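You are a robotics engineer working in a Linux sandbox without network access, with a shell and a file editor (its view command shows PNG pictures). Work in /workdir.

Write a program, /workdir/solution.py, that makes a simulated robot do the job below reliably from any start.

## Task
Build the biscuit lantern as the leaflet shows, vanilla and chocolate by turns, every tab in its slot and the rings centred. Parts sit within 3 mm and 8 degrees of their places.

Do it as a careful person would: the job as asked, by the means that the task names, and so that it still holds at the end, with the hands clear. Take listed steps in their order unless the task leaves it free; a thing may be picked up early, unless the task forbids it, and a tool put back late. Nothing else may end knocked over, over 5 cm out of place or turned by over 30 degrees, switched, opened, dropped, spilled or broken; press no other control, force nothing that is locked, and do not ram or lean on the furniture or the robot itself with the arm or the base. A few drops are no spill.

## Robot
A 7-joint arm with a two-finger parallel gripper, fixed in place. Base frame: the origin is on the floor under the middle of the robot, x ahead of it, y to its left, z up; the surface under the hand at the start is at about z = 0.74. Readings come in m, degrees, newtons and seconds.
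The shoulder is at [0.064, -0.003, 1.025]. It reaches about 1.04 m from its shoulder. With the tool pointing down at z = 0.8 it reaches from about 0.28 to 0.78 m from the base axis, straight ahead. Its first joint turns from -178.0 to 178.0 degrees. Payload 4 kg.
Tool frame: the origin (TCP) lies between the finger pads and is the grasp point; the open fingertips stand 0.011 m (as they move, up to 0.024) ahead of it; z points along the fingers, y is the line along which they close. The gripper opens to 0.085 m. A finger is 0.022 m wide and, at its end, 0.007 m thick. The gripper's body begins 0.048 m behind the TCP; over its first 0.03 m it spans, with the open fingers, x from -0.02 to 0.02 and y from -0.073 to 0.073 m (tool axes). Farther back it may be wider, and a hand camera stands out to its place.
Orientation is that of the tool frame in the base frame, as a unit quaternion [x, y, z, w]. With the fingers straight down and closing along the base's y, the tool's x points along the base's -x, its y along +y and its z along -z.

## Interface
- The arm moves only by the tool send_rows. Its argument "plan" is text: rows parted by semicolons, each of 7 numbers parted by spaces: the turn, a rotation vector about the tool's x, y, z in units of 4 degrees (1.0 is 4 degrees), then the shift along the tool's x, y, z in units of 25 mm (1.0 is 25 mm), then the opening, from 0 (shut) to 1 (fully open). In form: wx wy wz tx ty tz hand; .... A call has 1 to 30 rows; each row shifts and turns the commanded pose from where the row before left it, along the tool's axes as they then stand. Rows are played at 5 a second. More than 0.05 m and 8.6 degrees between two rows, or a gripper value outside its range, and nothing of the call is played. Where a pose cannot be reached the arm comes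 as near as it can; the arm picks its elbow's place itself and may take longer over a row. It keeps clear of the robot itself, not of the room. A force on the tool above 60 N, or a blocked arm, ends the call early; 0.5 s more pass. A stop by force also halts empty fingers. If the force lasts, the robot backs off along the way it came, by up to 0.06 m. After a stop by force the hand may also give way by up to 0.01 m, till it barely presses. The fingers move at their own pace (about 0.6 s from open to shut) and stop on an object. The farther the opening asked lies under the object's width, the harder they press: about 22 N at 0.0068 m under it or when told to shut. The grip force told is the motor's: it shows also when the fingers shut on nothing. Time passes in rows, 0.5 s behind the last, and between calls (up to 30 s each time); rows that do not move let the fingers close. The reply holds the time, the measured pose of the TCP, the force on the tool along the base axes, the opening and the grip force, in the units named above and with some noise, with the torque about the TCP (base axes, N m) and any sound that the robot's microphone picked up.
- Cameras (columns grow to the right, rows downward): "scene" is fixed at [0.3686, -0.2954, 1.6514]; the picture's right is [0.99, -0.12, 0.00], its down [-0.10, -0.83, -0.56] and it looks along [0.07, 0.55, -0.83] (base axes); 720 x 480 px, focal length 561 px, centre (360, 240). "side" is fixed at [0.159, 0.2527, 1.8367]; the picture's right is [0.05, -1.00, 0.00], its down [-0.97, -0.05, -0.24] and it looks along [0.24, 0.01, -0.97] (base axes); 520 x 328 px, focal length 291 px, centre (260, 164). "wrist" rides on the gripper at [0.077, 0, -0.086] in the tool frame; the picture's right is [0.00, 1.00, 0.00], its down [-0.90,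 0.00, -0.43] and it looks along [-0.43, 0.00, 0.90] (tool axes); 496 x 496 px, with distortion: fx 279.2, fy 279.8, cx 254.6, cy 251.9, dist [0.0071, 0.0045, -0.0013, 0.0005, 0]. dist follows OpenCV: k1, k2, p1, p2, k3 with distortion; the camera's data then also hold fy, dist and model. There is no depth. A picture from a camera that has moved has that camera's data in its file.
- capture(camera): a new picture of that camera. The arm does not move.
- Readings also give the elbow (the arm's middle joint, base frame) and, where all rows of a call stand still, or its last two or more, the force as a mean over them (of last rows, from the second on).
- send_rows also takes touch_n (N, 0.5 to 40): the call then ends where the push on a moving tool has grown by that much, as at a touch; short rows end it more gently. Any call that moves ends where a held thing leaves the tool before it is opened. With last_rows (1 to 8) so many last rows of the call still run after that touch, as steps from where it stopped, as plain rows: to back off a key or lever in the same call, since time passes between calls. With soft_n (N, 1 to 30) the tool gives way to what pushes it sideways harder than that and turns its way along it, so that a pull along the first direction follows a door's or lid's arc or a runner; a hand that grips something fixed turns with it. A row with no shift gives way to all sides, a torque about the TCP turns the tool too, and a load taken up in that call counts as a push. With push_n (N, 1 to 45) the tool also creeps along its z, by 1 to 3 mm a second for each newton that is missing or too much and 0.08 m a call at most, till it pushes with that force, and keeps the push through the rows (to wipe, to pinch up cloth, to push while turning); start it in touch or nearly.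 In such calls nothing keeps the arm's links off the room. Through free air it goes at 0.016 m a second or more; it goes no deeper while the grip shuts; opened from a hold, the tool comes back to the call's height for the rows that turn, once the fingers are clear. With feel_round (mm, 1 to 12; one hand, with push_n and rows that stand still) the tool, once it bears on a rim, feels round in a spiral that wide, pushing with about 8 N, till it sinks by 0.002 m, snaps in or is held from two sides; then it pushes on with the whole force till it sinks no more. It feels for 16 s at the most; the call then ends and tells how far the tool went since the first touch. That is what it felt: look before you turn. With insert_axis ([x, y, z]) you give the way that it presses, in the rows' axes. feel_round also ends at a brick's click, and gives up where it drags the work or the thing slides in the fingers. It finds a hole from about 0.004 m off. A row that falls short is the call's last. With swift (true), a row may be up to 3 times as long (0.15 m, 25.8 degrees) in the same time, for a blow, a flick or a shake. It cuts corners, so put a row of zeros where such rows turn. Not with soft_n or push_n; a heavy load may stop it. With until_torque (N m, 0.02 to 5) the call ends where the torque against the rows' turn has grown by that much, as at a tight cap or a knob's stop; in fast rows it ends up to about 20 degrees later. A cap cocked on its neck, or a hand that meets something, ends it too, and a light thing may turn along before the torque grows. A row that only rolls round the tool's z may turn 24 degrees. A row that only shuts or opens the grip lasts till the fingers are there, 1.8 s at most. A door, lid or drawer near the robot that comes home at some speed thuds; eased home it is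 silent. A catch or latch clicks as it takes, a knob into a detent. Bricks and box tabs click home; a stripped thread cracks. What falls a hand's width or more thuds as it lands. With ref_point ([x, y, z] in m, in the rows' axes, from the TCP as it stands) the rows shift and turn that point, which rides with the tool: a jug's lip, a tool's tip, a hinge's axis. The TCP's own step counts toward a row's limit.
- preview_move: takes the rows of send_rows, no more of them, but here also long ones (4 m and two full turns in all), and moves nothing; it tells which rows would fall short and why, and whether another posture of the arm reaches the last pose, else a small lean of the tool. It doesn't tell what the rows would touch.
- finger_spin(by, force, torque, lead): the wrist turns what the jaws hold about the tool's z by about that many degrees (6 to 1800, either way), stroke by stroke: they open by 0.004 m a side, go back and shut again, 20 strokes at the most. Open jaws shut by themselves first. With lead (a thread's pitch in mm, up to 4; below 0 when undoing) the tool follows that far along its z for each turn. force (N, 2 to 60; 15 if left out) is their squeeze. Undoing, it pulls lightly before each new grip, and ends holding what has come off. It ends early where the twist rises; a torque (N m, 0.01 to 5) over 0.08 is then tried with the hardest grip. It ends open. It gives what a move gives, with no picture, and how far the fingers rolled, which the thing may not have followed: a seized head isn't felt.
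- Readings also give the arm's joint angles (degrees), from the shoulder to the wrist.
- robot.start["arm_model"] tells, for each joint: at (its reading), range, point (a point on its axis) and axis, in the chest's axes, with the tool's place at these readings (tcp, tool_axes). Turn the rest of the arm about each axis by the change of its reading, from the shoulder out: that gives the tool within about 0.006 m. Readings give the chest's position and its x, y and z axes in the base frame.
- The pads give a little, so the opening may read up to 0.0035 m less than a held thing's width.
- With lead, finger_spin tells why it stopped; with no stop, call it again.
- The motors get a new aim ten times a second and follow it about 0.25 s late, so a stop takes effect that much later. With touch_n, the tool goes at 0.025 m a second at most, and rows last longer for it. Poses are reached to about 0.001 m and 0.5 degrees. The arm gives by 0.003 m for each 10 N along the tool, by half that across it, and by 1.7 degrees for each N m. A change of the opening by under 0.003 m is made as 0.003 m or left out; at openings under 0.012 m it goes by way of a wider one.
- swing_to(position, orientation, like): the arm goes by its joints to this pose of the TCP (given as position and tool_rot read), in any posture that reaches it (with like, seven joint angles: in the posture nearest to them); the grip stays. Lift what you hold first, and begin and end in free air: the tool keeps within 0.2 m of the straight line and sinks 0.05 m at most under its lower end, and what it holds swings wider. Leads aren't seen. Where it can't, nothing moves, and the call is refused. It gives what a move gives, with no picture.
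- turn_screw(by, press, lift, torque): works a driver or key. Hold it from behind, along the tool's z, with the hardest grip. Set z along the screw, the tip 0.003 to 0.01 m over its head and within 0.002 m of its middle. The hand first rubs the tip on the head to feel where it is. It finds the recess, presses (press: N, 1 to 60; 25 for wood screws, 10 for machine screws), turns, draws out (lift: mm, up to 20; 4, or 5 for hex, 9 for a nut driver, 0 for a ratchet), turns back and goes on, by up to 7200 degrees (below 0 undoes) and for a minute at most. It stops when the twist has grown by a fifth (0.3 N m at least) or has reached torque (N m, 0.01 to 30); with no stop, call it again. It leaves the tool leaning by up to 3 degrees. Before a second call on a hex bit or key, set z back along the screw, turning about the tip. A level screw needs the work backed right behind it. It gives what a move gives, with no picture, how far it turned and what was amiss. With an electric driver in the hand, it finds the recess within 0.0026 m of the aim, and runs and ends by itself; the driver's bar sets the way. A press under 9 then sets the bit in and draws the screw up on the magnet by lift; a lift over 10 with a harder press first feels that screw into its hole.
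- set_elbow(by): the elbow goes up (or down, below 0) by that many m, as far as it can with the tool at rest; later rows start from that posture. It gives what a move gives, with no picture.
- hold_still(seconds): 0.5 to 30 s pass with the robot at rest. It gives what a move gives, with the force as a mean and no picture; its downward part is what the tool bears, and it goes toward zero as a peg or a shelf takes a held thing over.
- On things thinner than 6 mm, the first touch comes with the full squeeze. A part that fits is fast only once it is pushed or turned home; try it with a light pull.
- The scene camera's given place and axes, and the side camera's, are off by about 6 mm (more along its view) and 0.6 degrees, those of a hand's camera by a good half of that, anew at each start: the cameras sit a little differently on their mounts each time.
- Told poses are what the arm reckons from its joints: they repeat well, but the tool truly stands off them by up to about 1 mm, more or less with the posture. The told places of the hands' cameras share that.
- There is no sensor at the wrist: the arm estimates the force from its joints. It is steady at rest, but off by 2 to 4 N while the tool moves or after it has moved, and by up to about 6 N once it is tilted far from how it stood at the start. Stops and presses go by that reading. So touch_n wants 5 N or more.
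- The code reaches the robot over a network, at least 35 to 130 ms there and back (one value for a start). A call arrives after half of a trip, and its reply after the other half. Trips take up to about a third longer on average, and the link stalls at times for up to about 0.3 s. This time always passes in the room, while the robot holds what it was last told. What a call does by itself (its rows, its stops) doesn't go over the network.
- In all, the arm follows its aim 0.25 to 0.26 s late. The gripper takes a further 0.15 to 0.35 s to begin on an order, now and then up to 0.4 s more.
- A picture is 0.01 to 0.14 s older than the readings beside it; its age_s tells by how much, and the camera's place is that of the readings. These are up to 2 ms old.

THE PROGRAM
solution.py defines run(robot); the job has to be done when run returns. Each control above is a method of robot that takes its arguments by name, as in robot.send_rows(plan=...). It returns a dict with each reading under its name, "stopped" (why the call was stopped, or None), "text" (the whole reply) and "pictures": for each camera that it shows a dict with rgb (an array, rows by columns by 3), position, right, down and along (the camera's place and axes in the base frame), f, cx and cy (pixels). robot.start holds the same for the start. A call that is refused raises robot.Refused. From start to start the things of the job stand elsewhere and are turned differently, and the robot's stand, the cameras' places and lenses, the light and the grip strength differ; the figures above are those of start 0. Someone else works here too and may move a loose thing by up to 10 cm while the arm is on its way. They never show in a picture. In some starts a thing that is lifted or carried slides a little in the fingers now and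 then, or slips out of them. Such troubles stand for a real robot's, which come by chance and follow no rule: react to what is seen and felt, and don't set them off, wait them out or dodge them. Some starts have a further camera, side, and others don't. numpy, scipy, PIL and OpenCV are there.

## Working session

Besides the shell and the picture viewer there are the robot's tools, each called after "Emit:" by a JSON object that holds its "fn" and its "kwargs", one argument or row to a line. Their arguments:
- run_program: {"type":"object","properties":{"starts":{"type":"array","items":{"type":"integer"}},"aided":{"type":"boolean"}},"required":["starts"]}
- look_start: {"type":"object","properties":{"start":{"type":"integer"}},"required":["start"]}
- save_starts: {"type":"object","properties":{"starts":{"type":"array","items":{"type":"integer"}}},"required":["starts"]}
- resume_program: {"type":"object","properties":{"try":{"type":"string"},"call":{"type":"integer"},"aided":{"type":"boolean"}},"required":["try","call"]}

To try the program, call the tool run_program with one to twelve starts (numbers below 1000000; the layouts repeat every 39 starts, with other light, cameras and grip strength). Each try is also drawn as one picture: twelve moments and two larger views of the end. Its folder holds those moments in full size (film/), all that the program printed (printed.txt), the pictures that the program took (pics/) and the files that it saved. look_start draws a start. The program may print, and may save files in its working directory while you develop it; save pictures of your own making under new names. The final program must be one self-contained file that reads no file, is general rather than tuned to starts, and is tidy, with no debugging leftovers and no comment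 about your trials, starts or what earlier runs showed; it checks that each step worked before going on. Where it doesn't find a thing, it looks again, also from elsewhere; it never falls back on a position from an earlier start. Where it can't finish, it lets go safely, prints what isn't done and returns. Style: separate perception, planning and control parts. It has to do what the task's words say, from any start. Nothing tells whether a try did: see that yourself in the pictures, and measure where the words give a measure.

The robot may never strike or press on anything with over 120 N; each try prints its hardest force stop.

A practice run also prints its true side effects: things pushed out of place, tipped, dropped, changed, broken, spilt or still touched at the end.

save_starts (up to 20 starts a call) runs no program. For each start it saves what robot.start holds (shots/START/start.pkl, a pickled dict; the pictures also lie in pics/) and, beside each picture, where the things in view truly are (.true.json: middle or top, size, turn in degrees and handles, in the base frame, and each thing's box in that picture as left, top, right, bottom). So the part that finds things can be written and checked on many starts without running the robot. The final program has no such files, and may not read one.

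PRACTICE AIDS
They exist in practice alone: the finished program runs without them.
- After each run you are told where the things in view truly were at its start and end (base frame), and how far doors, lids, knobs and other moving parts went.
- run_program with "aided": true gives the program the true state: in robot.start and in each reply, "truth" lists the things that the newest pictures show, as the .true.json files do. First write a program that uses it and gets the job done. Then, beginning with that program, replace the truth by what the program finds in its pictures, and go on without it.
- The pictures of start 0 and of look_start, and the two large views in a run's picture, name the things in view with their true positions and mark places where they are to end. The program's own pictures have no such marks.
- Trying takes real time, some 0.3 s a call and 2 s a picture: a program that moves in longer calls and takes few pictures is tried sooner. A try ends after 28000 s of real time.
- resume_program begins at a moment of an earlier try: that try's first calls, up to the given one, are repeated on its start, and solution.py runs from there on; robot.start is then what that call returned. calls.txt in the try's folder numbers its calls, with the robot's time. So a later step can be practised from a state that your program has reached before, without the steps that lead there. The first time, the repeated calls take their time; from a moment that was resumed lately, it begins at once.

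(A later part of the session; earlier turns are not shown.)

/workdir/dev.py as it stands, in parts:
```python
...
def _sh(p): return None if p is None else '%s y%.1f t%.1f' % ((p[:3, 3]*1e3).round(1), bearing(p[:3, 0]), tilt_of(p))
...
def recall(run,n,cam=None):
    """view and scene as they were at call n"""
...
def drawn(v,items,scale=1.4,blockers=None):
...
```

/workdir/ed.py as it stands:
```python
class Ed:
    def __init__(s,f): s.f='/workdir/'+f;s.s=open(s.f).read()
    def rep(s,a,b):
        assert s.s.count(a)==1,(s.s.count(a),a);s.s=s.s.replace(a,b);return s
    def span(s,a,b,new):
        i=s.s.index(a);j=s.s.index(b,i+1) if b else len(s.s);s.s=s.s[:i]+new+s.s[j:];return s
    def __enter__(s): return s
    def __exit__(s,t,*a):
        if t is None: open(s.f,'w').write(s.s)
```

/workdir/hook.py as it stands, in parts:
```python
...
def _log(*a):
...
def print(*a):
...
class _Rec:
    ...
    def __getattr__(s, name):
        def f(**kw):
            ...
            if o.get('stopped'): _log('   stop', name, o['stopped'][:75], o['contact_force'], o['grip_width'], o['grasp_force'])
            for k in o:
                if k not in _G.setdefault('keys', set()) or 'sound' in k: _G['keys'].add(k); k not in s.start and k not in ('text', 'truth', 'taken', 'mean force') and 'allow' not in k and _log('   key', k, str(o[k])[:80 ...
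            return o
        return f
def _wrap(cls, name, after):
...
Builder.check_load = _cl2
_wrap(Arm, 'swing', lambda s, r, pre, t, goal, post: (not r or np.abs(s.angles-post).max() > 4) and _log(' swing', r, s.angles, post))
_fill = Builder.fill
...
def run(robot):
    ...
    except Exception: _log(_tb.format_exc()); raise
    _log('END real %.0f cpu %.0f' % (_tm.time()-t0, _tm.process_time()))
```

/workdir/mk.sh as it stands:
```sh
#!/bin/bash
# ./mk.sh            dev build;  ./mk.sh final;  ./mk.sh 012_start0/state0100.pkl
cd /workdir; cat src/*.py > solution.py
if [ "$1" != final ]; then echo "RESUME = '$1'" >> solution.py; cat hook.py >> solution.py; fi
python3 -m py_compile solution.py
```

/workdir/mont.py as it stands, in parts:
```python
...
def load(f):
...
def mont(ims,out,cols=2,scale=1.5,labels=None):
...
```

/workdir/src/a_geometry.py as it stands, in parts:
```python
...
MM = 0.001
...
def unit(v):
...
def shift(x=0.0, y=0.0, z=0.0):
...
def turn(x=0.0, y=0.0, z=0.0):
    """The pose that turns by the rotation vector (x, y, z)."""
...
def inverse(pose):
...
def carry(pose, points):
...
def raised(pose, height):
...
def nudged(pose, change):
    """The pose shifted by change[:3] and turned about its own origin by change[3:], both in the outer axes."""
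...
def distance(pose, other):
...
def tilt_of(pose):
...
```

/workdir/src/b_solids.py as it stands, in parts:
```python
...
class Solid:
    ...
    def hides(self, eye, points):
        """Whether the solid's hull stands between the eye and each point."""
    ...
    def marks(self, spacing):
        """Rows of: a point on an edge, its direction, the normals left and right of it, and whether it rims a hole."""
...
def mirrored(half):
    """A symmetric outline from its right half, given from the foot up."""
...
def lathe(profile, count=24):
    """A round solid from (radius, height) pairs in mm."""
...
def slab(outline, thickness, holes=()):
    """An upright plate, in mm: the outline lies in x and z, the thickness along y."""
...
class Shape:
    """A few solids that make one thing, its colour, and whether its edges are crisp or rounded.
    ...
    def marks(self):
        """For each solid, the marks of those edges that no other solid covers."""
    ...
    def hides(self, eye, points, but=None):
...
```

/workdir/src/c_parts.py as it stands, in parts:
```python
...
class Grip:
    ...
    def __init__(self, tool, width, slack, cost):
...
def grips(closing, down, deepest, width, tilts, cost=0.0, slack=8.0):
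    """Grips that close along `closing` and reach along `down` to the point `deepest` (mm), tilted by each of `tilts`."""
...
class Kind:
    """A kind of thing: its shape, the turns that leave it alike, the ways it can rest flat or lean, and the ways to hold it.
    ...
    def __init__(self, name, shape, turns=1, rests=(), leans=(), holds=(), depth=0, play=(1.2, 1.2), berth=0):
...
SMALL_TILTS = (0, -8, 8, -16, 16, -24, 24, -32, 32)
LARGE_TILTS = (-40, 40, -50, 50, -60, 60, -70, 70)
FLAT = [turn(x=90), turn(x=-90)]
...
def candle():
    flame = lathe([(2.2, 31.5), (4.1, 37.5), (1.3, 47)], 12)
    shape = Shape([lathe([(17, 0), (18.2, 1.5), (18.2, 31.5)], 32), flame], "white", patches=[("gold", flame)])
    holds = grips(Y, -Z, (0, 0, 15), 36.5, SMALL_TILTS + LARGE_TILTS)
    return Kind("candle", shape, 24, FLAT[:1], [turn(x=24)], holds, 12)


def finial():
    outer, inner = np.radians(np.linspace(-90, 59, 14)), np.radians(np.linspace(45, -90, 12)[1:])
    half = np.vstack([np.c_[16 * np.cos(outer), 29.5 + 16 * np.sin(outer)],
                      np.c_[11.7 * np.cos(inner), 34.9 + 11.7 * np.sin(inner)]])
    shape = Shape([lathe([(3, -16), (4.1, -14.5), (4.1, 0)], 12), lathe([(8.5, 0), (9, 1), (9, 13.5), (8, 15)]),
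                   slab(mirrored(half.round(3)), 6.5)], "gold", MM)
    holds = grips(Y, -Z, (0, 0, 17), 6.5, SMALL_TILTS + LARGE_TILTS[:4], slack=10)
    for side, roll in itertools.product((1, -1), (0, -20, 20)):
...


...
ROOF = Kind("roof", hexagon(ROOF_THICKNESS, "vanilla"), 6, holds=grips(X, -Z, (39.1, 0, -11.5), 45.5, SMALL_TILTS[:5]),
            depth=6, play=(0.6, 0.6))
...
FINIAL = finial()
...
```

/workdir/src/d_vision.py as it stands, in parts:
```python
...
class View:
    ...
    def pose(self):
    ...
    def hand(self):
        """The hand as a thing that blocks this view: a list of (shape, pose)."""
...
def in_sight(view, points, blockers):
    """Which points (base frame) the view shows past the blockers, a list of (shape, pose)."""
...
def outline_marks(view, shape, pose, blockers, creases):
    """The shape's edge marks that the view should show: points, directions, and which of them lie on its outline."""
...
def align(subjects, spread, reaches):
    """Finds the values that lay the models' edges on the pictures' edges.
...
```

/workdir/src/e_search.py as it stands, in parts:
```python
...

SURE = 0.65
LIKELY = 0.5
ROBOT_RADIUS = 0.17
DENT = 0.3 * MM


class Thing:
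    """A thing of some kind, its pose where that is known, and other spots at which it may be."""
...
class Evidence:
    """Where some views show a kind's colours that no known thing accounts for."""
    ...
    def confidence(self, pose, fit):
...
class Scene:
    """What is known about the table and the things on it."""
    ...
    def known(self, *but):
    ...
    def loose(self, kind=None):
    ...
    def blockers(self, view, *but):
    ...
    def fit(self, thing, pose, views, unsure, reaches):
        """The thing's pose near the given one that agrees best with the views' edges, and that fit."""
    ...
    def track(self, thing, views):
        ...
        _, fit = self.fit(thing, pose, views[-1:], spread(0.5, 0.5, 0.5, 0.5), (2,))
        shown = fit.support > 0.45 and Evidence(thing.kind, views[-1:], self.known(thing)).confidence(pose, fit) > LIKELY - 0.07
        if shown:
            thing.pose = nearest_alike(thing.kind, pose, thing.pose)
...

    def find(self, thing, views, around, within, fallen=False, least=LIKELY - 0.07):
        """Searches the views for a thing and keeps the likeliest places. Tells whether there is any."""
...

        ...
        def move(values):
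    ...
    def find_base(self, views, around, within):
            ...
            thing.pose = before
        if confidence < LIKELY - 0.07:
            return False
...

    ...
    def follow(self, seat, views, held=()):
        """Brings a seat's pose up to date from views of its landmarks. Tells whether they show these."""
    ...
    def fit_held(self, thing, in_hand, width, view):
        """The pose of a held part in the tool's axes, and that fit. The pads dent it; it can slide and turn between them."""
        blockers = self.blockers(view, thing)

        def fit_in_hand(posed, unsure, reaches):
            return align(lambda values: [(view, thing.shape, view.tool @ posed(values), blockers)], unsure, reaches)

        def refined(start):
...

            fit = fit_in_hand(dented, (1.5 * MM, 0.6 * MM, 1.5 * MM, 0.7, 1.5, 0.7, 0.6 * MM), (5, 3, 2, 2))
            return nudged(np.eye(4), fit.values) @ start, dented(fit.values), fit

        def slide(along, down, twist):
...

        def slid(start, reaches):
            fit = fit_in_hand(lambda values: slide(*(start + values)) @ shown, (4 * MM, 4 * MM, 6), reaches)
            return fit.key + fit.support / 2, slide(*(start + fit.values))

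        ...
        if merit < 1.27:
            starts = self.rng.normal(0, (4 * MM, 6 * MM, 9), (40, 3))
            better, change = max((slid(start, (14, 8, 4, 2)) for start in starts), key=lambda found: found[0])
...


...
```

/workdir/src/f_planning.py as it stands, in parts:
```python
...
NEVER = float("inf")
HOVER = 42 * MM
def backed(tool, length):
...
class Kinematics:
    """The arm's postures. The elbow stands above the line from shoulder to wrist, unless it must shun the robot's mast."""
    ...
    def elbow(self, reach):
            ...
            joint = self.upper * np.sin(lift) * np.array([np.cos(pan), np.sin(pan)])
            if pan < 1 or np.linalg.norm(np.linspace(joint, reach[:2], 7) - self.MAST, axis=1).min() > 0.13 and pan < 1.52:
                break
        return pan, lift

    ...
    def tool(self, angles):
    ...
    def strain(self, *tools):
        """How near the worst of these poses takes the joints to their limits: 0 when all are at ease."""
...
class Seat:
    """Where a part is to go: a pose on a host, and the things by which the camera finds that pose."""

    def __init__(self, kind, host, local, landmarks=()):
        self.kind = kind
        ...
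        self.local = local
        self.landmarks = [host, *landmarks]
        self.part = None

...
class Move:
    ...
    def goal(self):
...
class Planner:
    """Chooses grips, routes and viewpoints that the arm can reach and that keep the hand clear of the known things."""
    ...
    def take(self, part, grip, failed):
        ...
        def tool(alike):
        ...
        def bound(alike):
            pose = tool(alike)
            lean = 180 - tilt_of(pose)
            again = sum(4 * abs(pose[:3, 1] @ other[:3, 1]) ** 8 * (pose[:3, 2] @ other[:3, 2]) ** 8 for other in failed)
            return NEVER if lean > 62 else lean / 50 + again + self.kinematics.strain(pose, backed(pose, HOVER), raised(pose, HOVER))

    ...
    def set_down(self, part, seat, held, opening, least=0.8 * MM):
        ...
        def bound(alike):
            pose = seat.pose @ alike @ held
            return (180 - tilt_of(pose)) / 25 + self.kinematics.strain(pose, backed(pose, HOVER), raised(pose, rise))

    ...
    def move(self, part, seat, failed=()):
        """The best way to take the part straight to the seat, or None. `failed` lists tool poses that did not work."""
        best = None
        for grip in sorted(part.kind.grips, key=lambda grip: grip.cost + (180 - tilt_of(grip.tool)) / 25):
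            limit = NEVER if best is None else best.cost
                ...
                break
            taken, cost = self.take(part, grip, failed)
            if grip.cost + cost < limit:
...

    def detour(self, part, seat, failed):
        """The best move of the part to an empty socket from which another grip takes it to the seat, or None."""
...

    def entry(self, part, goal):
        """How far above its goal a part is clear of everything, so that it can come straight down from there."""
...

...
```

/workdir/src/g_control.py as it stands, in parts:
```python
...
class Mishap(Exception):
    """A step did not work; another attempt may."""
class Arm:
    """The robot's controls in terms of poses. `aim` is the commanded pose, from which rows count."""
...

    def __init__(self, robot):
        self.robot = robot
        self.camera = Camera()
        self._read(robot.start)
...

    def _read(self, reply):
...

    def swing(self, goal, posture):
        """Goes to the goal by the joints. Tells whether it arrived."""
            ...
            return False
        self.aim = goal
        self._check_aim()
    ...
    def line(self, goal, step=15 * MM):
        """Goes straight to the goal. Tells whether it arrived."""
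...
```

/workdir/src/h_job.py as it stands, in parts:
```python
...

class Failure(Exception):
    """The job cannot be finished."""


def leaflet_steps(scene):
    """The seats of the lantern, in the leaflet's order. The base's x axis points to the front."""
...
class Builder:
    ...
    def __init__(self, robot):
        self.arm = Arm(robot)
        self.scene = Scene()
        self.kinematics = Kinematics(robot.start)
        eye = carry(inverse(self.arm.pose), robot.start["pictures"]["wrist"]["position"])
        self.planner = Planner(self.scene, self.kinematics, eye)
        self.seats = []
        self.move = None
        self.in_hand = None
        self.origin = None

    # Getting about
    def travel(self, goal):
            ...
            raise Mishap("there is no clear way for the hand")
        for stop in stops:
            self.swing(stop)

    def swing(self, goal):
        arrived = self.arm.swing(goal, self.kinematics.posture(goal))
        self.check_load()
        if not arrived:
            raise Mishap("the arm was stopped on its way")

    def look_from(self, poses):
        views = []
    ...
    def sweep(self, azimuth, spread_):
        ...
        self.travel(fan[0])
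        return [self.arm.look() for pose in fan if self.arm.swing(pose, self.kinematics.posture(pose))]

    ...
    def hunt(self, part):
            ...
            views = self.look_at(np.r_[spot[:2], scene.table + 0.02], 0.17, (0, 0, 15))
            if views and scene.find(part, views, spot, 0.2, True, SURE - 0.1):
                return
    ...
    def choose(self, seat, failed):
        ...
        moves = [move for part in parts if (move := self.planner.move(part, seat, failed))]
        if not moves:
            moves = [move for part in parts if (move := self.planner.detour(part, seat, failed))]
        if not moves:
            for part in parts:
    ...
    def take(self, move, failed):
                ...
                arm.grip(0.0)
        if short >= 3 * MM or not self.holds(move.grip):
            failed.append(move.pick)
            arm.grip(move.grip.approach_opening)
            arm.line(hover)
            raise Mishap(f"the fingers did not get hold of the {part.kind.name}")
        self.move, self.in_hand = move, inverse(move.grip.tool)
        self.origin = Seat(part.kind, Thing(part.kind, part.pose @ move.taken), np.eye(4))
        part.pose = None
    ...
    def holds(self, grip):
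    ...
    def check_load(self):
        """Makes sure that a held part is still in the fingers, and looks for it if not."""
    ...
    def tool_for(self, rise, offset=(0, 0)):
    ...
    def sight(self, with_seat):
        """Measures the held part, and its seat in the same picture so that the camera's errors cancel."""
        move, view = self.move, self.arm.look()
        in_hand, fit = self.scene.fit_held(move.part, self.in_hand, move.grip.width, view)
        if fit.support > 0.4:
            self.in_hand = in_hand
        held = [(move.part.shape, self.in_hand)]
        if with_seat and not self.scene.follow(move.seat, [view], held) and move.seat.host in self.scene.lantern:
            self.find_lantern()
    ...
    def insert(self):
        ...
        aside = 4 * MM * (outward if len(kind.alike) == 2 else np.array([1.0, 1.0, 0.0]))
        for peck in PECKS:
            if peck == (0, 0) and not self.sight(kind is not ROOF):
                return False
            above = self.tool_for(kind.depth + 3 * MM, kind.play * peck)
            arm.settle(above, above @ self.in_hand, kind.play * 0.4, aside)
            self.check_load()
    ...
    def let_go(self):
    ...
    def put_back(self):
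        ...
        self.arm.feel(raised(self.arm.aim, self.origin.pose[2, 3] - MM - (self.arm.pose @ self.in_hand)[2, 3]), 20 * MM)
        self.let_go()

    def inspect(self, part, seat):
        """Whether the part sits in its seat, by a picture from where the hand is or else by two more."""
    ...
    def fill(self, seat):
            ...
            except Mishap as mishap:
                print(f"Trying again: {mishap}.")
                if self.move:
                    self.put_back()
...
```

```bash
cd /workdir && export OMP_NUM_THREADS=1 && cat > /tmp/e.py <<'EOF'
from ed import *
with Ed('src/c_parts.py') as e:
    e.rep('''    flame = lathe([(2.2, 31.5), (4.1, 37.5), (1.3, 47)], 12)
    shape = Shape([lathe([(17, 0), (18.2, 1.5), (18.2, 31.5)], 32), flame]''','''    flame = lathe([(1.6, 31.5), (4.1, 38), (1.7, 47.1)], 12)
    shape = Shape([lathe([(17.5, 0), (18.2, 3), (18.2, 31.5)], 32), flame]''')
    e.rep('np.linspace(-90, 59, 14)), np.radians(np.linspace(45, -90, 12)','np.linspace(-90, 60.4, 14)), np.radians(np.linspace(46, -90, 12)')
    e.rep('np.c_[11.7 * np.cos(inner), 34.9 + 11.7 * np.sin(inner)]','np.c_[11.4 * np.cos(inner), 35.2 + 11.4 * np.sin(inner)]')
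    e.rep('''lathe([(3, -16), (4.1, -14.5), (4.1, 0)], 12), lathe([(8.5, 0), (9, 1), (9, 13.5), (8, 15)]),
                   slab(mirrored(half.round(3)), 6.5)]''','''lathe([(3.6, -16), (4.3, -14.3), (4.3, 0)], 12), lathe([(8.6, 0), (9.2, 10.6), (7, 15)]),
                   slab(mirrored(half.round(3)), 6.1)]''')
    e.rep('grips(Y, -Z, (0, 0, 17), 6.5, SMALL','grips(Y, -Z, (0, 0, 17), 6.1, SMALL')
EOF
python3 /tmp/e.py; grep -v ' key ' runs/016_start3/log.txt | awk '$1>=557 && $1<=650' | cut -c1-190
```

```text
557  988  follow True 0.84/0.88 [0.1 0.1 0.0 -0.0 -0.0 0.0] T[-0.1 -0.1 -0.3] y-30 t0
557  988  seated vanilla leaf True 0.88/0.86 0.90/0.86 [-0.5 0.6 -0.1 -0.0 0.0 0.0] T[ 0.7 -0.9 -0.1] y0 t0
557  988 ==== STEP 19 finial
557  988 CHOOSE finial [648.   83.7 748.8] y-150.0 t78.2 w32 cost 12.1 lean 38/40 [80 47 57 58] [ 130   92   12 -107]  0.6s
558  990  route [(1.019), (0.85)] 0.2s
561  999  track True 0.80/0.81 0.80/0.82 [(0.76, 0.8)] [-0.1 -0.7 -1.9 -0.3 -0.0 0.2] T?
563 1001  track True 0.75/0.77 0.73/0.76 [(0.71, 0.73)] [0.5 0.5 1.6 -0.7 0.1 -0.1] T?
564 1002  settle [0.7 0.5 -0.5 0.2 0.1 0.1]
565 1005  feel True [0.0 0.1 -0.7 0.1 0.1 -0.2]
566 1006  shut 0.0>32.0/31.7
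567 1008    load 32.0/32.0
567 1008 REFUSED swing_to it found no way there; nothing moved
567 1008  swing False [29.3 53.  -1.2 79.5 45.2 60.4 63.4] [ 64.55   5.78  -0.   126.76  54.57  15.27 -68.72]
567 1008 >> Trying again: the arm was stopped on its way.
569 1014  feel True left -0.1
571 1016 CHOOSE finial [647.9  83.3 748.4] y30.0 t77.2 w32 cost 12.0 lean 37/40 [79 46 56 60] [ 130   92   12 -107]  0.4s
574 1019  track True 0.81/0.82 0.81/0.82 [(0.76, 0.81)] [-0.0 0.1 -2.3 -1.2 0.3 -0.3] T?
576 1020  track True 0.75/0.77 0.75/0.78 [(0.72, 0.75)] [-0.3 -0.5 1.0 0.6 -0.1 0.2] T?
577 1022  settle [0.1 0.5 -0.5 -0.1 0.3 -0.2]
578 1024  feel True [0.6 0.1 -0.7 0.1 0.1 0.2]
579 1026  shut 0.0>32.0/31.7
580 1028 REFUSED swing_to it found no way there; nothing moved
580 1028  swing False [30.  53.2  0.1 79.5 44.8 59.9 63.6] [ 64.55   5.78  -0.   126.76  54.57  15.27 -68.72]
580 1028 >> Trying again: the arm was stopped on its way.
582 1033  feel True left 0.2
584 1036 CHOOSE finial [648.7  81.8 748.8] y29.8 t77.8 w32 cost 12.0 lean 38/40 [79 46 57 59] [ 130   92   12 -107]  0.4s
587 1039  track True 0.82/0.83 0.82/0.83 [(0.77, 0.82)] [-0.2 0.6 -1.9 -1.3 1.6 -0.2] T?
589 1040  track True 0.77/0.78 0.76/0.77 [(0.74, 0.76)] [-0.5 -0.3 1.3 0.5 -0.2 -0.2] T?
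590 1041  settle [0.3 0.2 -0.2 -0.0 -0.4 0.1]
591 1044  feel True [0.2 0.5 -0.1 -0.4 -0.2 -0.1]
592 1046  shut 0.0>32.0/31.7
593 1048 REFUSED swing_to it found no way there; nothing moved
593 1048  swing False [30.7 54.1  0.5 78.4 44.8 61.4 62. ] [ 64.55   5.78  -0.   126.76  54.57  15.27 -68.72]
593 1048 >> Trying again: the arm was stopped on its way.
595 1054  feel True left 0.3
597 1057 CHOOSE finial [649.   81.4 748.7] y28.5 t78.9 w32 cost 12.1 lean 39/40 [78 47 58 57] [ 130   92   12 -107]  0.4s
600 1060  track True 0.81/0.81 0.81/0.82 [(0.76, 0.81)] [-0.1 0.6 -1.1 -0.1 0.6 0.6] T?
602 1062  track True 0.73/0.75 0.76/0.78 [(0.74, 0.76)] [-0.5 -0.1 1.2 0.5 -0.2 -0.8] T?
603 1063  settle [0.7 0.3 -0.7 0.1 0.0 0.2]
604 1066  feel True [0.2 -0.2 0.2 -0.0 0.0 -0.2]
605 1068  shut 0.0>32.0/31.8
606 1070 REFUSED swing_to it found no way there; nothing moved
606 1070  swing False [30.4 54.   0.1 78.4 44.9 61.4 61.8] [ 64.55   5.78  -0.   126.76  54.57  15.27 -68.72]
606 1070 >> Trying again: the arm was stopped on its way.
608 1076  feel True left 0.3
610 1079 CHOOSE finial [648.1  81.5 748.6] y28.2 t78.6 w32 cost 9.4 lean 29/50 [  78   36   54 -110] [91 38 74 27] DETOUR 2.3s
613 1091  track True 0.81/0.79 0.83/0.82 [(0.81, 0.83)] [-0.5 1.8 -0.0 -1.7 -0.4 3.1] T?
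615 1092  track True 0.75/0.76 0.73/0.76 [(0.75, 0.73)] [0.4 -2.1 0.7 0.4 0.3 1.4] T?
616 1094  settle [-0.6 0.2 -0.3 0.1 -0.0 0.1]
617 1096  feel True [0.1 0.9 1.0 0.2 -0.1 -0.0]
618 1098  shut 0.0>31.5/31.6
619 1100  route [(0.909), (0.849)] 0.1s
622 1109  held 0.74/0.76 [1.6 0.8 1.2 -0.7 11.1 1.1] dent -0.3 0.5s T?
622 1109  follow True 0.95/0.95 [-0.4 0.3 0.1 -0.0 -0.0 -0.0] T?
622 1109  route [(0.939), (0.977), (0.847)] 0.5s
626 1118  held 0.66/0.66 [-0.4 0.4 0.7 -0.2 -0.9 0.0] dent -0.2 0.5s T?
626 1118  follow True 0.94/0.94 [-0.2 -0.5 0.0 0.0 0.0 0.0] T?
628 1121  feel True left 19.2
629 1121  held 0.75/0.72 [-3.3 0.3 3.8 -0.2 -12.7 -0.0] dent -0.1 0.6s T?
629 1121  follow True 0.91/0.91 [-0.2 0.2 -0.1 -0.0 0.0 0.0] T?
630 1123  settle [0.1 0.2 0.0 -0.1 0.1 -0.2]
631 1125    stop send_rows stopped in row 5: the force on the tool changed by as much as was asked; th [2.1, -0.4, 1.8] 0.0315 32.2
631 1125  feel False left 16.7
632 1126  shut 0.0>31.5/31.7
633 1126  held 0.70/0.68 [0.3 0.1 -0.5 -0.2 -0.3 0.3] dent 0.0 0.6s T?
635 1128  settle [0.1 0.3 -0.5 -0.2 -0.0 0.3]
636 1130    stop send_rows stopped in row 4: the force on the tool changed by as much as was asked; th [2.3, 0.2, 2.2] 0.0315 32.1
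636 1130  feel False left 16.4
637 1130  shut 0.0>31.5/32.5
638 1130  held 0.72/0.72 [-0.0 -0.2 -0.5 0.1 -0.3 -0.0] dent 0.3 0.6s T?
642 1135  settle [0.0 -0.2 -0.1 0.0 -0.1 0.2]
643 1137    stop send_rows stopped in row 5: the force on the tool changed by as much as was asked; th [1.4, 1.0, -0.4] 0.0315 31.4
643 1137  feel False left 17.0
644 1137  shut 0.0>31.5/31.8
645 1137  held 0.75/0.75 [0.7 0.5 -0.6 -0.3 0.2 0.1] dent 0.3 0.7s T?
647 1139  held 0.72/0.71 [-0.5 -0.4 0.4 0.1 -2.0 0.2] dent 0.4 0.6s T?
647 1139  follow True 0.92/0.92 [0.3 -0.3 -0.0 0.0 0.0 0.0] T?
650 1143  settle [0.1 0.2 0.1 0.1 -0.0 -0.2]
```

```bash
cd /workdir && export OMP_NUM_THREADS=1 && cat > t_f.py <<'EOF'
from dev import *
from dev import _sh
v0,S=recall('016_start3',622);ih0=v0.in_hand
print(ih0.round(3))
ims=[]
for n in (622,626,629,633,645,678):
    v,S=recall('016_start3',n);th=v.load;bl=S.blockers(v,th);out=[]
    for tw in (-18,-12,-8,-4,0,4,8,12,18):
        st=turn(y=tw)@ih0
        f=align(lambda x:[(v,th.shape,v.tool@nudged(np.eye(4),x)@st,bl)],(3*MM,.6*MM,3*MM,3,.01,3),(12,8,5,3,2,2))
        out.append((tw,round(float(f.support),2),*(f.values*([1e3]*3+[1]*3)).round(1)[[0,1,2,3,5]].tolist()))
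    print(n)
    for o in out: print('  ',o) if n in (622,629) else None
    print([o[1] for o in out])
    if n in (622,629): ims.append(drawn(v,[(th.shape,v.tool@ih0)],3)[550:1300,450:1100].copy())
mont(ims,'v/a.png',2,1,None)
EOF
python3 t_f.py
```

```text
[[ 0.    -0.643 -0.766  0.014]
 [-1.    -0.    -0.     0.   ]
 [ 0.     0.766 -0.643  0.04 ]
 [ 0.     0.     0.     1.   ]]
622
   (-18, 0.49, -1.4, -0.0, -0.8, 1.1, -0.4)
   (-12, 0.61, 5.4, -0.1, 3.9, -1.1, 1.6)
   (-8, 0.66, 3.5, -0.1, 4.3, -0.9, 1.5)
   (-4, 0.68, 2.3, -0.0, 3.3, -0.7, 2.0)
   (0, 0.75, 1.4, -0.1, 2.0, -0.5, 2.4)
   (4, 0.75, -1.3, -0.1, 2.9, -0.2, 2.7)
   (8, 0.75, -3.3, -0.3, 2.9, -0.5, 2.2)
   (12, 0.68, -4.3, -0.2, 2.1, -0.3, 1.9)
   (18, 0.6, -3.9, -0.0, -1.0, -0.1, 0.7)
[0.49, 0.61, 0.66, 0.68, 0.75, 0.75, 0.75, 0.68, 0.6]
626
[0.42, 0.76, 0.75, 0.7, 0.72, 0.74, 0.62, 0.57, 0.55]
629
   (-18, 0.46, 0.9, 0.1, 0.6, -1.2, -0.2)
   (-12, 0.73, 4.3, 0.1, 5.3, -1.7, 0.2)
   (-8, 0.73, 2.6, 0.2, 5.1, -1.7, 0.4)
   (-4, 0.67, 1.1, 0.2, 4.4, -1.8, 0.6)
   (0, 0.72, -0.3, 0.1, 3.6, -1.8, 1.1)
   (4, 0.73, -1.8, 0.1, 3.1, -1.9, 1.1)
   (8, 0.65, -3.2, 0.0, 2.8, -2.0, 0.9)
   (12, 0.63, -3.3, 0.2, 1.7, -1.8, 0.5)
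   (18, 0.58, -3.7, 0.0, -0.5, -1.4, -0.6)
[0.46, 0.73, 0.73, 0.67, 0.72, 0.73, 0.65, 0.63, 0.58]
633
[0.42, 0.71, 0.74, 0.69, 0.72, 0.74, 0.62, 0.54, 0.54]
645
[0.45, 0.76, 0.76, 0.73, 0.76, 0.75, 0.64, 0.56, 0.53]
678
[0.51, 0.78, 0.78, 0.7, 0.73, 0.72, 0.63, 0.62, 0.56]
```

View /workdir/v/a.png

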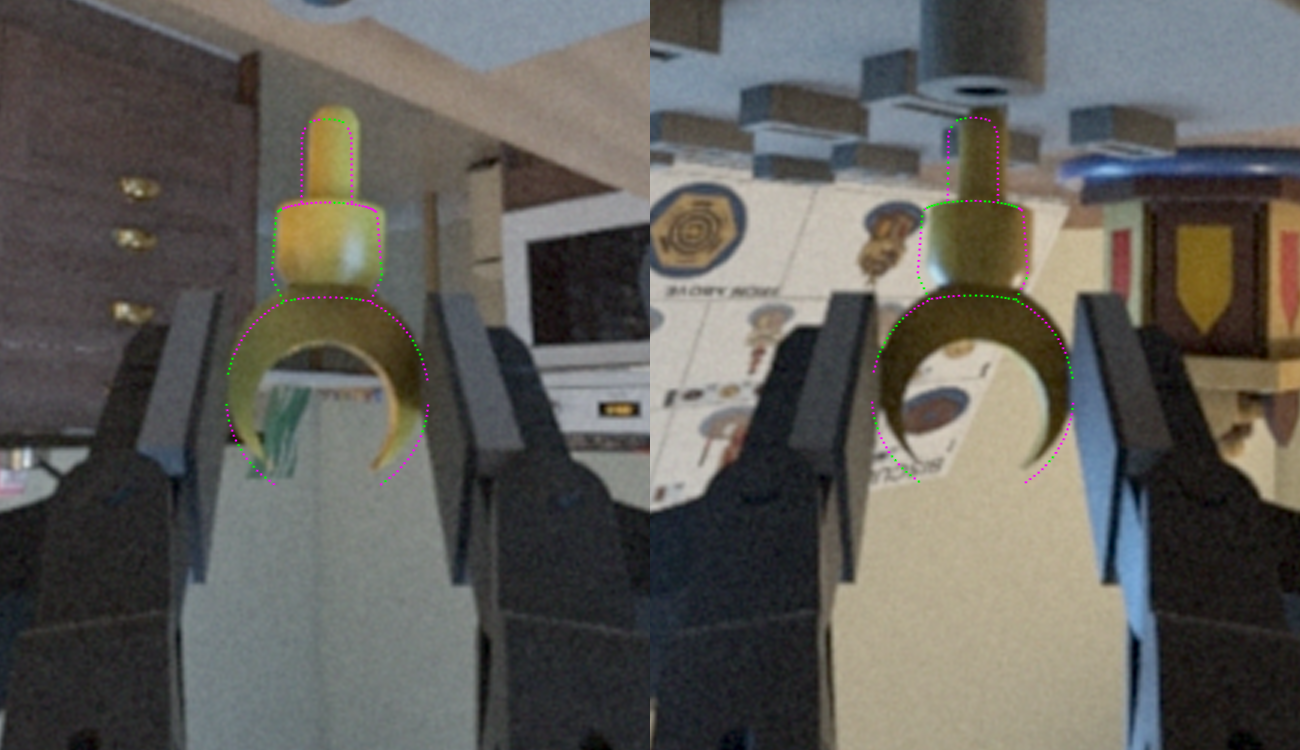

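```bash
cd /workdir && export OMP_NUM_THREADS=1 && cat > /tmp/t.py <<'EOF'
from dev import *
sh=FINIAL.shape
m=sh.marks[2];print(len(m));r=np.hypot(m[:,0],m[:,2]-.0352);print((np.abs(r-.0114)<.0004).sum())
print(sh.solids[2].faces[0][0][:,[0,2]].T*1e3)
EOF
PYTHONPATH=. python3 /tmp/t.py; grep -n "def finial" -A12 src/c_parts.py
```

```text
158:def finial():
159-    outer, inner = np.radians(np.linspace(-90, 60.4, 14)), np.radians(np.linspace(46, -90, 12)[1:])
160-    half = np.vstack([np.c_[16 * np.cos(outer), 29.5 + 16 * np.sin(outer)],
161-                      np.c_[11.4 * np.cos(inner), 35.2 + 11.4 * np.sin(inner)]])
162-    shape = Shape([lathe([(3.6, -16), (4.3, -14.3), (4.3, 0)], 12), lathe([(8.6, 0), (9.2, 10.6), (7, 15)]),
163-                   slab(mirrored(half.round(3)), 6.1)], "gold", MM)
164-    holds = grips(Y, -Z, (0, 0, 17), 6.1, SMALL_TILTS + LARGE_TILTS[:4], slack=10)
165-    for side, roll in itertools.product((1, -1), (0, -20, 20)):
166-        holds += grips(heading(roll), side * heading(roll + 90), (0, 3.5 * side, 29.5), 32,
167-                       [-side * tilt for tilt in (30, 40, 50, 60)], 3 + abs(roll) / 20)
168-    return Kind("finial", shape, 2, (), [turn(x=90) @ turn(z=roll) for roll in (0, -20, 20, 90)], holds, 16)
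169-
170-Traceback (most recent call last):
  File "/tmp/t.py", line 1, in <module>
    from dev import *
  File "/workdir/dev.py", line 3, in <module>
    exec(compile(open(_f).read(),_f,'exec'))
    ~~~~^^^^^^^^^^^^^^^^^^^^^^^^^^^^^^^^^^^^
  File "/workdir/src/a_geometry.py", line 9, in <module>
    import cv2
ModuleNotFoundError: No module named 'cv2'
```

```bash
cd /workdir && export OMP_NUM_THREADS=1 && python3 - < /tmp/t.py; python3 - <<'EOF'
from dev import *
v,S=recall('016_start3',622);th=v.load
for bl in ([],v.hand()):
    p,a,rim=outline_marks(v,th.shape,v.tool@v.in_hand,bl,True);r=np.hypot(p[:,0],p[:,2]-.0352);print(len(p),(np.abs(r-.0114)<.0004).sum())
EOF
```

```text
566
278
[[  0.      3.209   6.287   9.11   11.563  13.546  14.978  15.802  15.984  15.516  14.418  12.734  10.533   7.903   9.491  10.623  11.262  11.379  10.968  10.049
    8.663   6.875   4.769   2.441   0.     -2.441  -4.769  -6.875  -8.663 -10.049 -10.968 -11.379 -11.262 -10.623  -9.491  -7.903 -10.533 -12.734 -14.418 -15.516
  -15.984 -15.802 -14.978 -13.546 -11.563  -9.11   -6.287  -3.209]
 [ 13.5    13.825  14.787  16.347  18.441  20.985  23.875  26.993  30.213  33.404  36.437  39.187  41.544  43.412  41.515  39.336  36.965  34.513  32.093  29.816
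   27.789  26.106  24.845  24.064  23.8    24.064  24.845  26.106  27.789  29.816  32.093  34.513  36.965  39.336  41.515  43.412  41.544  39.187  36.437  33.404
   30.213  26.993  23.875  20.985  18.441  16.347  14.787  13.825]]
204 4
195 4
```

```bash
cd /workdir && export OMP_NUM_THREADS=1 && python3 - <<'EOF'
from dev import *
v,S=recall('016_start3',622);th=v.load;pose=v.tool@v.in_hand;shape=th.shape
eye = carry(inverse(pose), v.pose[:3, 3]);print(eye)
marks=shape.marks[2];solid=shape.solids[2]
r=np.hypot(marks[:,0],marks[:,2]-.0352);marks=marks[np.abs(r-.0114)<.0004]
points, along, left, right, hole = np.split(marks, (3, 6, 9, 12), 1)
towards = unit(eye - points)
facing = np.c_[(left * towards).sum(1), (right * towards).sum(1)]
print(np.c_[points*1e3,along,facing][::25].round(2))
print(shape.hides(eye,points,but=solid).mean(),[s.hides(eye,points).mean() for s in shape.solids])
print(in_sight(v,carry(pose,points),[]).mean(), th.kind.name, shape is FINIAL.shape)
p,a,rim=outline_marks(v,shape,pose,[],True);print(len(p),(p[::12]*1e3).round(1).tolist())
EOF
```

```text
[ 0.002 -0.138  0.034]
[[  8.89  -3.05  42.71  -0.82   0.     0.58   1.    -0.08]
 [  7.17  -3.05  26.39  -0.73   0.    -0.69   1.     0.07]
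 [-10.2   -3.05  30.2   -0.37   0.     0.93   1.     0.1 ]
 [ -9.68   3.05  41.15  -0.46   0.    -0.89  -1.     0.1 ]
 [ -3.6    3.05  24.45   0.95  -0.    -0.32  -1.     0.08]
 [ 11.31   3.05  34.11   0.17   0.     0.99  -1.     0.06]
 [  9.49  -1.52  41.52   0.    -1.     0.     0.07   0.07]
 [ 10.97  -2.54  32.09   0.    -1.     0.     0.07   0.07]
 [  2.44   2.54  24.06   0.    -1.     0.     0.07   0.07]
 [ -6.88   1.53  26.11   0.    -1.     0.     0.08   0.09]
 [-11.38   0.51  34.51   0.    -1.     0.     0.1    0.1 ]
 [ -7.9   -0.51  43.41   0.    -1.     0.     0.1   -0.1 ]]
0.0 [np.float64(0.0), np.float64(0.0), np.float64(0.6654676258992805)]
1.0 finial True
204 [[2.8, -2.1, -16.0], [4.3, 0.0, -2.4], [4.3, 0.0, -13.8], [-4.3, 0.0, -3.3], [3.3, -7.9, 0.0], [-5.2, -6.8, 0.0], [-3.1, -6.2, 15.0], [9.2, 0.0, 10.1], [-8.7, 0.0, 1.4], [8.1, 0.0, 12.8], [9.4, -3.0, 16.6], [15.1, -3.0, 24.3], [15.4, -3.0, 33.8], [10.2, -3.0, 41.8], [-12.9, -3.0, 38.8], [-16.0, -3.0, 29.8], [-13.3, -3.0, 20.7]]
```

```bash
cd /workdir && export OMP_NUM_THREADS=1 && cat > /tmp/e.py <<'EOF'
from ed import *
with Ed('src/c_parts.py') as e:
    e.rep("[-side * tilt for tilt in (30, 40, 50, 60)], 3 + abs(roll) / 20)","[-side * tilt for tilt in (30, 40, 50, 60, 70)], 3 + abs(roll) / 20)")
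    e.rep('''    return Kind("finial", shape, 2, (), [turn(x=90) @ turn(z=roll) for roll in (0, -20, 20, 90)], holds, 16)''',
          '''    holds += grips(X, Y, (0, 3.5, 29.5), 32, (-12,), 3) + grips(X, -Y, (0, -3.5, 29.5), 32, (12,), 3)
    return Kind("finial", shape, 2, (), [turn(x=80) @ turn(z=roll) for roll in (0, -25, 25, 90)], holds, 16)''')
    e.rep("holds = grips(Y, -Z, (0, 0, 15), 36.5, SMALL_TILTS + LARGE_TILTS)","holds = grips(Y, -Z, (0, 0, 15), 36.5, SMALL_TILTS + LARGE_TILTS + (-80, 80))")
with Ed('src/e_search.py') as e:
    e.rep('''        shown = fit.support > 0.45 and Evidence(thing.kind, views[-1:], self.known(thing)).confidence(pose, fit) > LIKELY - 0.07
''','''        confidence = Evidence(thing.kind, views[-1:], self.known(thing)).confidence(pose, fit)
        shown = fit.support > 0.7 or (fit.support > 0.52 and confidence > LIKELY)
''')
    e.rep("SURE = 0.65\nLIKELY = 0.5\n","SURE = 0.55\nLIKELY = 0.43\n")
    e.rep("least=LIKELY - 0.07","least=LIKELY")
    e.rep("confidence < LIKELY - 0.07","confidence < LIKELY")
    e.rep('''            fit = fit_in_hand(dented, (1.5 * MM, 0.6 * MM, 1.5 * MM, 0.7, 1.5, 0.7, 0.6 * MM), (5, 3, 2, 2))''',
          '''            fit = fit_in_hand(dented, (1.5 * MM, 0.6 * MM, 1.5 * MM, askew, 1.5, askew, 0.6 * MM), (5, 3, 2, 2))''')
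    e.rep('''        blockers = self.blockers(view, thing)

        def fit_in_hand''','''        blockers = self.blockers(view, thing)
        askew = 0.7 if thing.kind.soft else 2.0

        def fit_in_hand''')
    e.rep('''            return fit.key + fit.support / 2, slide(*(start + fit.values))''',
          '''            total = start + fit.values
            return fit.key + fit.support / 2 - 0.03 * np.sum((total / SLIDE) ** 2), slide(*total)''')
    e.rep("self.rng.normal(0, (4 * MM, 6 * MM, 9), (40, 3))","self.rng.normal(0, SLIDE, (40, 3))")
    e.rep("DENT = 0.3 * MM\n","DENT = 0.3 * MM\nSLIDE = np.array([4 * MM, 6 * MM, 9])\n")
with Ed('src/f_planning.py') as e:
    e.rep('''            if pan < 1 or np.linalg.norm(np.linspace(joint, reach[:2], 7) - self.MAST, axis=1).min() > 0.13 and pan < 1.52:
                break
''','''            room = np.linalg.norm(np.linspace(joint, reach[:2], 7) - self.MAST, axis=1).min()
            if pan < np.radians(57) or (pan < np.radians(87) and room > 0.13):
                break
''')
    e.span('    def detour(self','    def entry(self','''    def stands(self, part, seat):
        """Seats in which the part can wait while the hand changes its grip: where it is but turned, or a free socket."""
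        scene, spot = self.scene, Thing(part.kind, shift(*part.middle))
        stands = [Seat(part.kind, spot, turn(z=yaw) @ inverse(spot.pose) @ part.pose, seen=False)
                  for yaw in (-45, 45, -90, 90, -135, 135, 180) if tilt_of(part.pose) > 60]
        sockets = [scene.holder] if part.kind is FINIAL else scene.sockets if part in scene.racked else []
        yaws = range(0, 180, 30) if part.kind is FINIAL else [0]
        stands += [Seat(part.kind, seat.host, seat.local @ turn(z=yaw), seat.landmarks[1:]) for yaw in yaws[1:]]
        return stands + [Seat(part.kind, socket, turn(z=yaw)) for socket in sockets for yaw in yaws
                         if all(other.pose is None or distance(other.pose, socket.pose) > 20 * MM for other in scene.parts)]

    def detour(self, part, seat, failed):
        """The best move of the part to a stand from which another grip takes it to the seat, or None."""
        lying, moves = part.pose, []
        for stand in self.stands(part, seat):
            if first := self.move(part, stand, failed):
                part.pose = first.goal
                if second := self.move(part, seat):
                    first.cost += second.cost + 1
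                    moves.append(first)
                part.pose = lying
        return min(moves, key=lambda move: move.cost, default=None)

''')
    e.rep('''    def __init__(self, kind, host, local, landmarks=()):''','''    def __init__(self, kind, host, local, landmarks=(), seen=True):''')
    e.rep("self.landmarks = [host, *landmarks]","self.landmarks = [host, *landmarks] if seen else []")
EOF
python3 - < /tmp/e.py; cat ed.py
```

```text
class Ed:
    def __init__(s,f): s.f='/workdir/'+f;s.s=open(s.f).read()
    def rep(s,a,b):
        assert s.s.count(a)==1,(s.s.count(a),a);s.s=s.s.replace(a,b);return s
    def span(s,a,b,new):
        i=s.s.index(a);j=s.s.index(b,i+1) if b else len(s.s);s.s=s.s[:i]+new+s.s[j:];return s
    def __enter__(s): return s
    def __exit__(s,t,*a):
        if t is None: open(s.f,'w').write(s.s)
```

```bash
cd /workdir && export OMP_NUM_THREADS=1 && cat > /tmp/e.py <<'EOF'
from ed import *
with Ed('src/c_parts.py') as e:
    e.rep("holds = grips(Y, -Z, (0, 0, 15), 36.5, SMALL_TILTS + LARGE_TILTS + (-80, 80))",
          "holds = grips(Y, -Z, (0, 0, 15), 36.5, SMALL_TILTS + LARGE_TILTS) + grips(Y, -Z, (-4, 0, 15), 36.5, (70, 80))")
    e.rep("LARGE_TILTS = (-40, 40, -50, 50, -60, 60, -70, 70)","LARGE_TILTS = (-40, 40, -50, 50, -60, 60)")
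with Ed('src/f_planning.py') as e:
    e.span('''        best = None
        for grip in sorted(part.kind.grips''','''            taken, cost = self.take''','''        def bound(grip):
            return grip.cost + min(180 - tilt_of(seat.pose @ alike @ grip.tool) for alike in part.kind.alike[::2]) / 25

        best = None
        for grip in sorted(part.kind.grips, key=bound):
            limit = NEVER if best is None else best.cost
            if bound(grip) >= limit:
                break
''')
    e.rep("for alike in part.kind.alike[::2])","for alike in part.kind.alike)")
    e.rep('''            return (180 - tilt_of(pose)) / 25 + self.kinematics.strain(pose, backed(pose, HOVER), raised(pose, rise))''',
          '''            lean = 180 - tilt_of(pose)
            return NEVER if lean > 65 else lean / 25 + self.kinematics.strain(pose, backed(pose, HOVER), raised(pose, rise))''')
with Ed('src/g_control.py') as e:
    e.rep('''    def __init__(self, robot):
        self.robot = robot
''','''    def __init__(self, robot, kinematics):
        self.robot = robot
        self.kinematics = kinematics
''')
    e.span('    def swing(self','        self.aim = goal','''    def swing(self, goal, halvings=3):
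        """Goes to the goal by the joints, in shorter pieces where the robot refuses the whole. Tells whether it arrived."""
        posture = self.kinematics.posture(goal)
        try:
            self._read(self.robot.swing_to(position=goal[:3, 3].tolist(), like=posture.tolist(),
                                           orientation=Rotation.from_matrix(goal[:3, :3]).as_quat().tolist()))
        except self.robot.Refused:
            if not halvings:
                return self.line(goal) and distance(self.pose, goal) < 5 * MM
            halfway = self.kinematics.tool((self.angles + posture) / 2)
            return self.swing(halfway, halvings - 1) and self.swing(goal, halvings - 1)
''')
with Ed('src/h_job.py') as e:
    e.rep('''        self.arm = Arm(robot)
        self.scene = Scene()
        self.kinematics = Kinematics(robot.start)
''','''        self.kinematics = Kinematics(robot.start)
        self.arm = Arm(robot, self.kinematics)
        self.scene = Scene()
''')
    e.span('''        for stop in stops:
            self.swing(stop)''','    def look_from','''        for stop in stops:
            arrived = self.arm.swing(stop)
            self.check_load()
            if not arrived:
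                raise Mishap("the arm was stopped on its way")

''')
    e.rep("if self.arm.swing(pose, self.kinematics.posture(pose))]","if self.arm.swing(pose)]")
    e.rep("SURE - 0.1","SURE")
    e.span("PECKS = ","\n\n\nclass Failure","""DEAR = 8.0
PECKS = [(0, 0), (1.2, 0), (-1.2, 0), (0, 0), (0, 1), (0, -1), (2.4, 0), (-2.4, 0), (0, 0), (1, 1), (-1, -1), (1, -1), (-1, 1),
         (3.6, 0), (-3.6, 0)]""")
    e.rep('''        if not moves:
            moves = [move for part in parts if (move := self.planner.detour(part, seat, failed))]
''','''        if all(move.cost > DEAR for move in moves):
            moves += [move for part in parts if (move := self.planner.detour(part, seat, failed))]
''')
    e.rep('''        self.in_hand = None
        self.origin = None''','''        self.in_hand = None
        self.gripped = None
        self.origin = None''')
    e.rep('''        if short >= 3 * MM or not self.holds(move.grip):
            failed.append(move.pick)
''','''        failed.append(move.pick)
        if short >= 3 * MM or not self.holds(move.grip):
''')
    e.rep('''        self.move, self.in_hand = move, inverse(move.grip.tool)
''','''        self.move = move
        self.in_hand = self.gripped = inverse(move.grip.tool)
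''')
    e.rep('''self.scene.fit_held(move.part, self.in_hand, move.grip.width, view)
        if fit.support > 0.4:
            self.in_hand = in_hand
''','''self.scene.fit_held(move.part, self.gripped, move.grip.width, view)
        if fit.support > 0.4:
            self.in_hand = in_hand
            if distance(in_hand, self.gripped) > 2.5 * MM:
                self.gripped = in_hand
''')
    e.rep("if with_seat and not self.scene.follow(move.seat, [view], held) and move.seat.host in self.scene.lantern:",
          "found = not with_seat or not move.seat.landmarks or self.scene.follow(move.seat, [view], held)\n        if not found and move.seat.host in self.scene.lantern:")
    e.rep('''        for peck in PECKS:
            if peck == (0, 0) and not self.sight(kind is not ROOF):
                return False
            above = self.tool_for(kind.depth + 3 * MM, kind.play * peck)
''','''        along = unit(carry(inverse(goal) @ arm.pose, self.planner.eye)[:2])
        for peck in PECKS:
            if peck == (0, 0) and not self.sight(kind is not ROOF):
                return False
            above = self.tool_for(kind.depth + 3 * MM, kind.play * (peck[0] * along + peck[1] * along[::-1] * (-1, 1)))
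''')
    e.rep('''                self.let_go()
                if move.seat is seat and self.inspect''','''                self.let_go()
                failed.clear()
                if move.seat is seat and self.inspect''')
    e.rep('''                print(f"Trying again: {mishap}.")
''','''                print(f"Trying again: {mishap}.")
''')
s=open('/workdir/hook.py').read()
s=s.replace("lambda s, r, pre, t, goal, post: (not r or np.abs(s.angles-post).max() > 4) and _log(' swing', r, s.angles, post))","lambda s, r, pre, t, goal, *a: (not r or np.abs(s.angles-s.kinematics.posture(goal)).max() > 4) and _log(' swing', r, s.angles, s.kinematics.posture(goal)))")
s=s.replace("_log('END real %.0f cpu %.0f' % (_tm.time()-t0, _tm.process_time()))","import resource; _log('END real %.0f cpu %.0f rss %.0f' % (_tm.time()-t0, _tm.process_time(), resource.getrusage(0).ru_maxrss/1e3))")
i=s.index("            for k in o:");j=s.index("            return o\n")
s=s[:i]+"            if 'ound' in o.get('text', '').replace('round', '').replace('found', '') or 'hear' in o.get('text', ''): _log('   TEXT', [l for l in o['text'].split('\\n') if 'ound' in l or 'hear' in l])\n"+s[j:]
open('/workdir/hook.py','w').write(s)
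EOF
python3 - < /tmp/e.py; grep -n "def take" -A32 src/h_job.py; grep -h " key " runs/016*/log.txt | grep -v "stopped in row" | cut -c1-150 | head -20; grep -il "click\|thud" runs/*/* 2>/dev/null | head
```

```text
145:    def take(self, move, failed):
146-        arm, part, views = self.arm, move.part, []
147-        arm.grip(move.grip.approach_opening)
148-        self.travel(self.planner.lookout(move.pick, arm.opening))
149-        self.confirm(part, views)
150-        self.travel(backed(move.pick, HOVER))
151-        self.confirm(part, views)
152-        hover = backed(move.pick, HOVER)
153-        arm.settle(hover, hover, (1.5 * MM, 0.6 * MM), 4 * MM * hover[:3, 1])
154-        arm.feel(move.pick, 6 * MM)
155-        short = (move.pick[:3, 3] - arm.pose[:3, 3]) @ move.pick[:3, 2]
156-        if short < 3 * MM:
157-            if arm.stopped:
158-                arm.line(backed(arm.aim, 1.5 * MM))
159-            if part.kind.soft:
160-                arm.pinch(move.grip.width, move.grip.release_opening)
161-            else:
162-                arm.grip(0.0)
163-        failed.append(move.pick)
164-        if short >= 3 * MM or not self.holds(move.grip):
165-            arm.grip(move.grip.approach_opening)
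166-            arm.line(hover)
167-            raise Mishap(f"the fingers did not get hold of the {part.kind.name}")
168-        self.move = move
169-        self.in_hand = self.gripped = inverse(move.grip.tool)
170-        self.origin = Seat(part.kind, Thing(part.kind, part.pose @ move.taken), np.eye(4))
171-        part.pose = None
172-        arm.line(raised(arm.aim, HOVER), 7 * MM)
173-        self.check_load()
174-
175-    def holds(self, grip):
176-        return self.arm.squeeze > 0.5 and abs(self.arm.opening - grip.width) < 2.5 * MM + grip.width * 0.04
177-
runs/005_start8/cap_004.pkl
runs/005_start8/cap_006.pkl
runs/005_start8/cap_008.pkl
runs/007_start8/cap_002.pkl
runs/007_start8/cap_003.pkl
runs/007_start8/cap_004.pkl
runs/008_start0/cap_004.pkl
runs/008_start0/cap_005.pkl
runs/008_start0/cap_011.pkl
runs/008_start0/cap_016.pkl
```

```bash
cd /workdir && export OMP_NUM_THREADS=1 && ./mk.sh && python3 - <<'EOF'
from dev import *
from dev import _sh
import time
for run,n in (('016_start3',561),):
    v,S=recall(run,n);st=pickle.load(open('shots/3/start.pkl','rb'));K=Kinematics(st);P=Planner(S,K,np.array([.077,0,-.086]))
    lan=S.lantern;S.lantern=[S.base,S.plate];seat=leaflet_steps(S)[-1];S.lantern=lan
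    part=S.loose(FINIAL)[0]
    t=time.time()
    for m in (P.move(part,seat),P.detour(part,seat,[])):
        print(m.cost,m.seat.host.kind.name,_sh(m.goal),180-tilt_of(m.pick),180-tilt_of(m.goal@m.grip.tool),K.posture(m.pick),K.posture(m.goal@m.grip.tool),time.time()-t)
EOF
free -m
```

```text
12.059547188544768 smallest ring [333.  403.  912.7] y-44.9 t0.1 38.28059715979586 40.117884183244286 [30.534 57.366  0.    80.186 47.396 57.01  58.672] [  64.551   11.047   -0.     130.997   92.328   12.402 -107.507] 15.607872009277344
10.128481048318413 holder [466.8  63.8 772.2] y135.0 t0.0 38.28059715979586 39.98781007904071 [  30.534   57.366    0.      80.186   47.396   57.01  -121.328] [21.287 58.131 -0.    70.683 14.991 88.748 18.276] 15.60866379737854
               total        used        free      shared  buff/cache   available
Mem:            3984         345        3483          13         380        3639
Swap:              0           0           0
```

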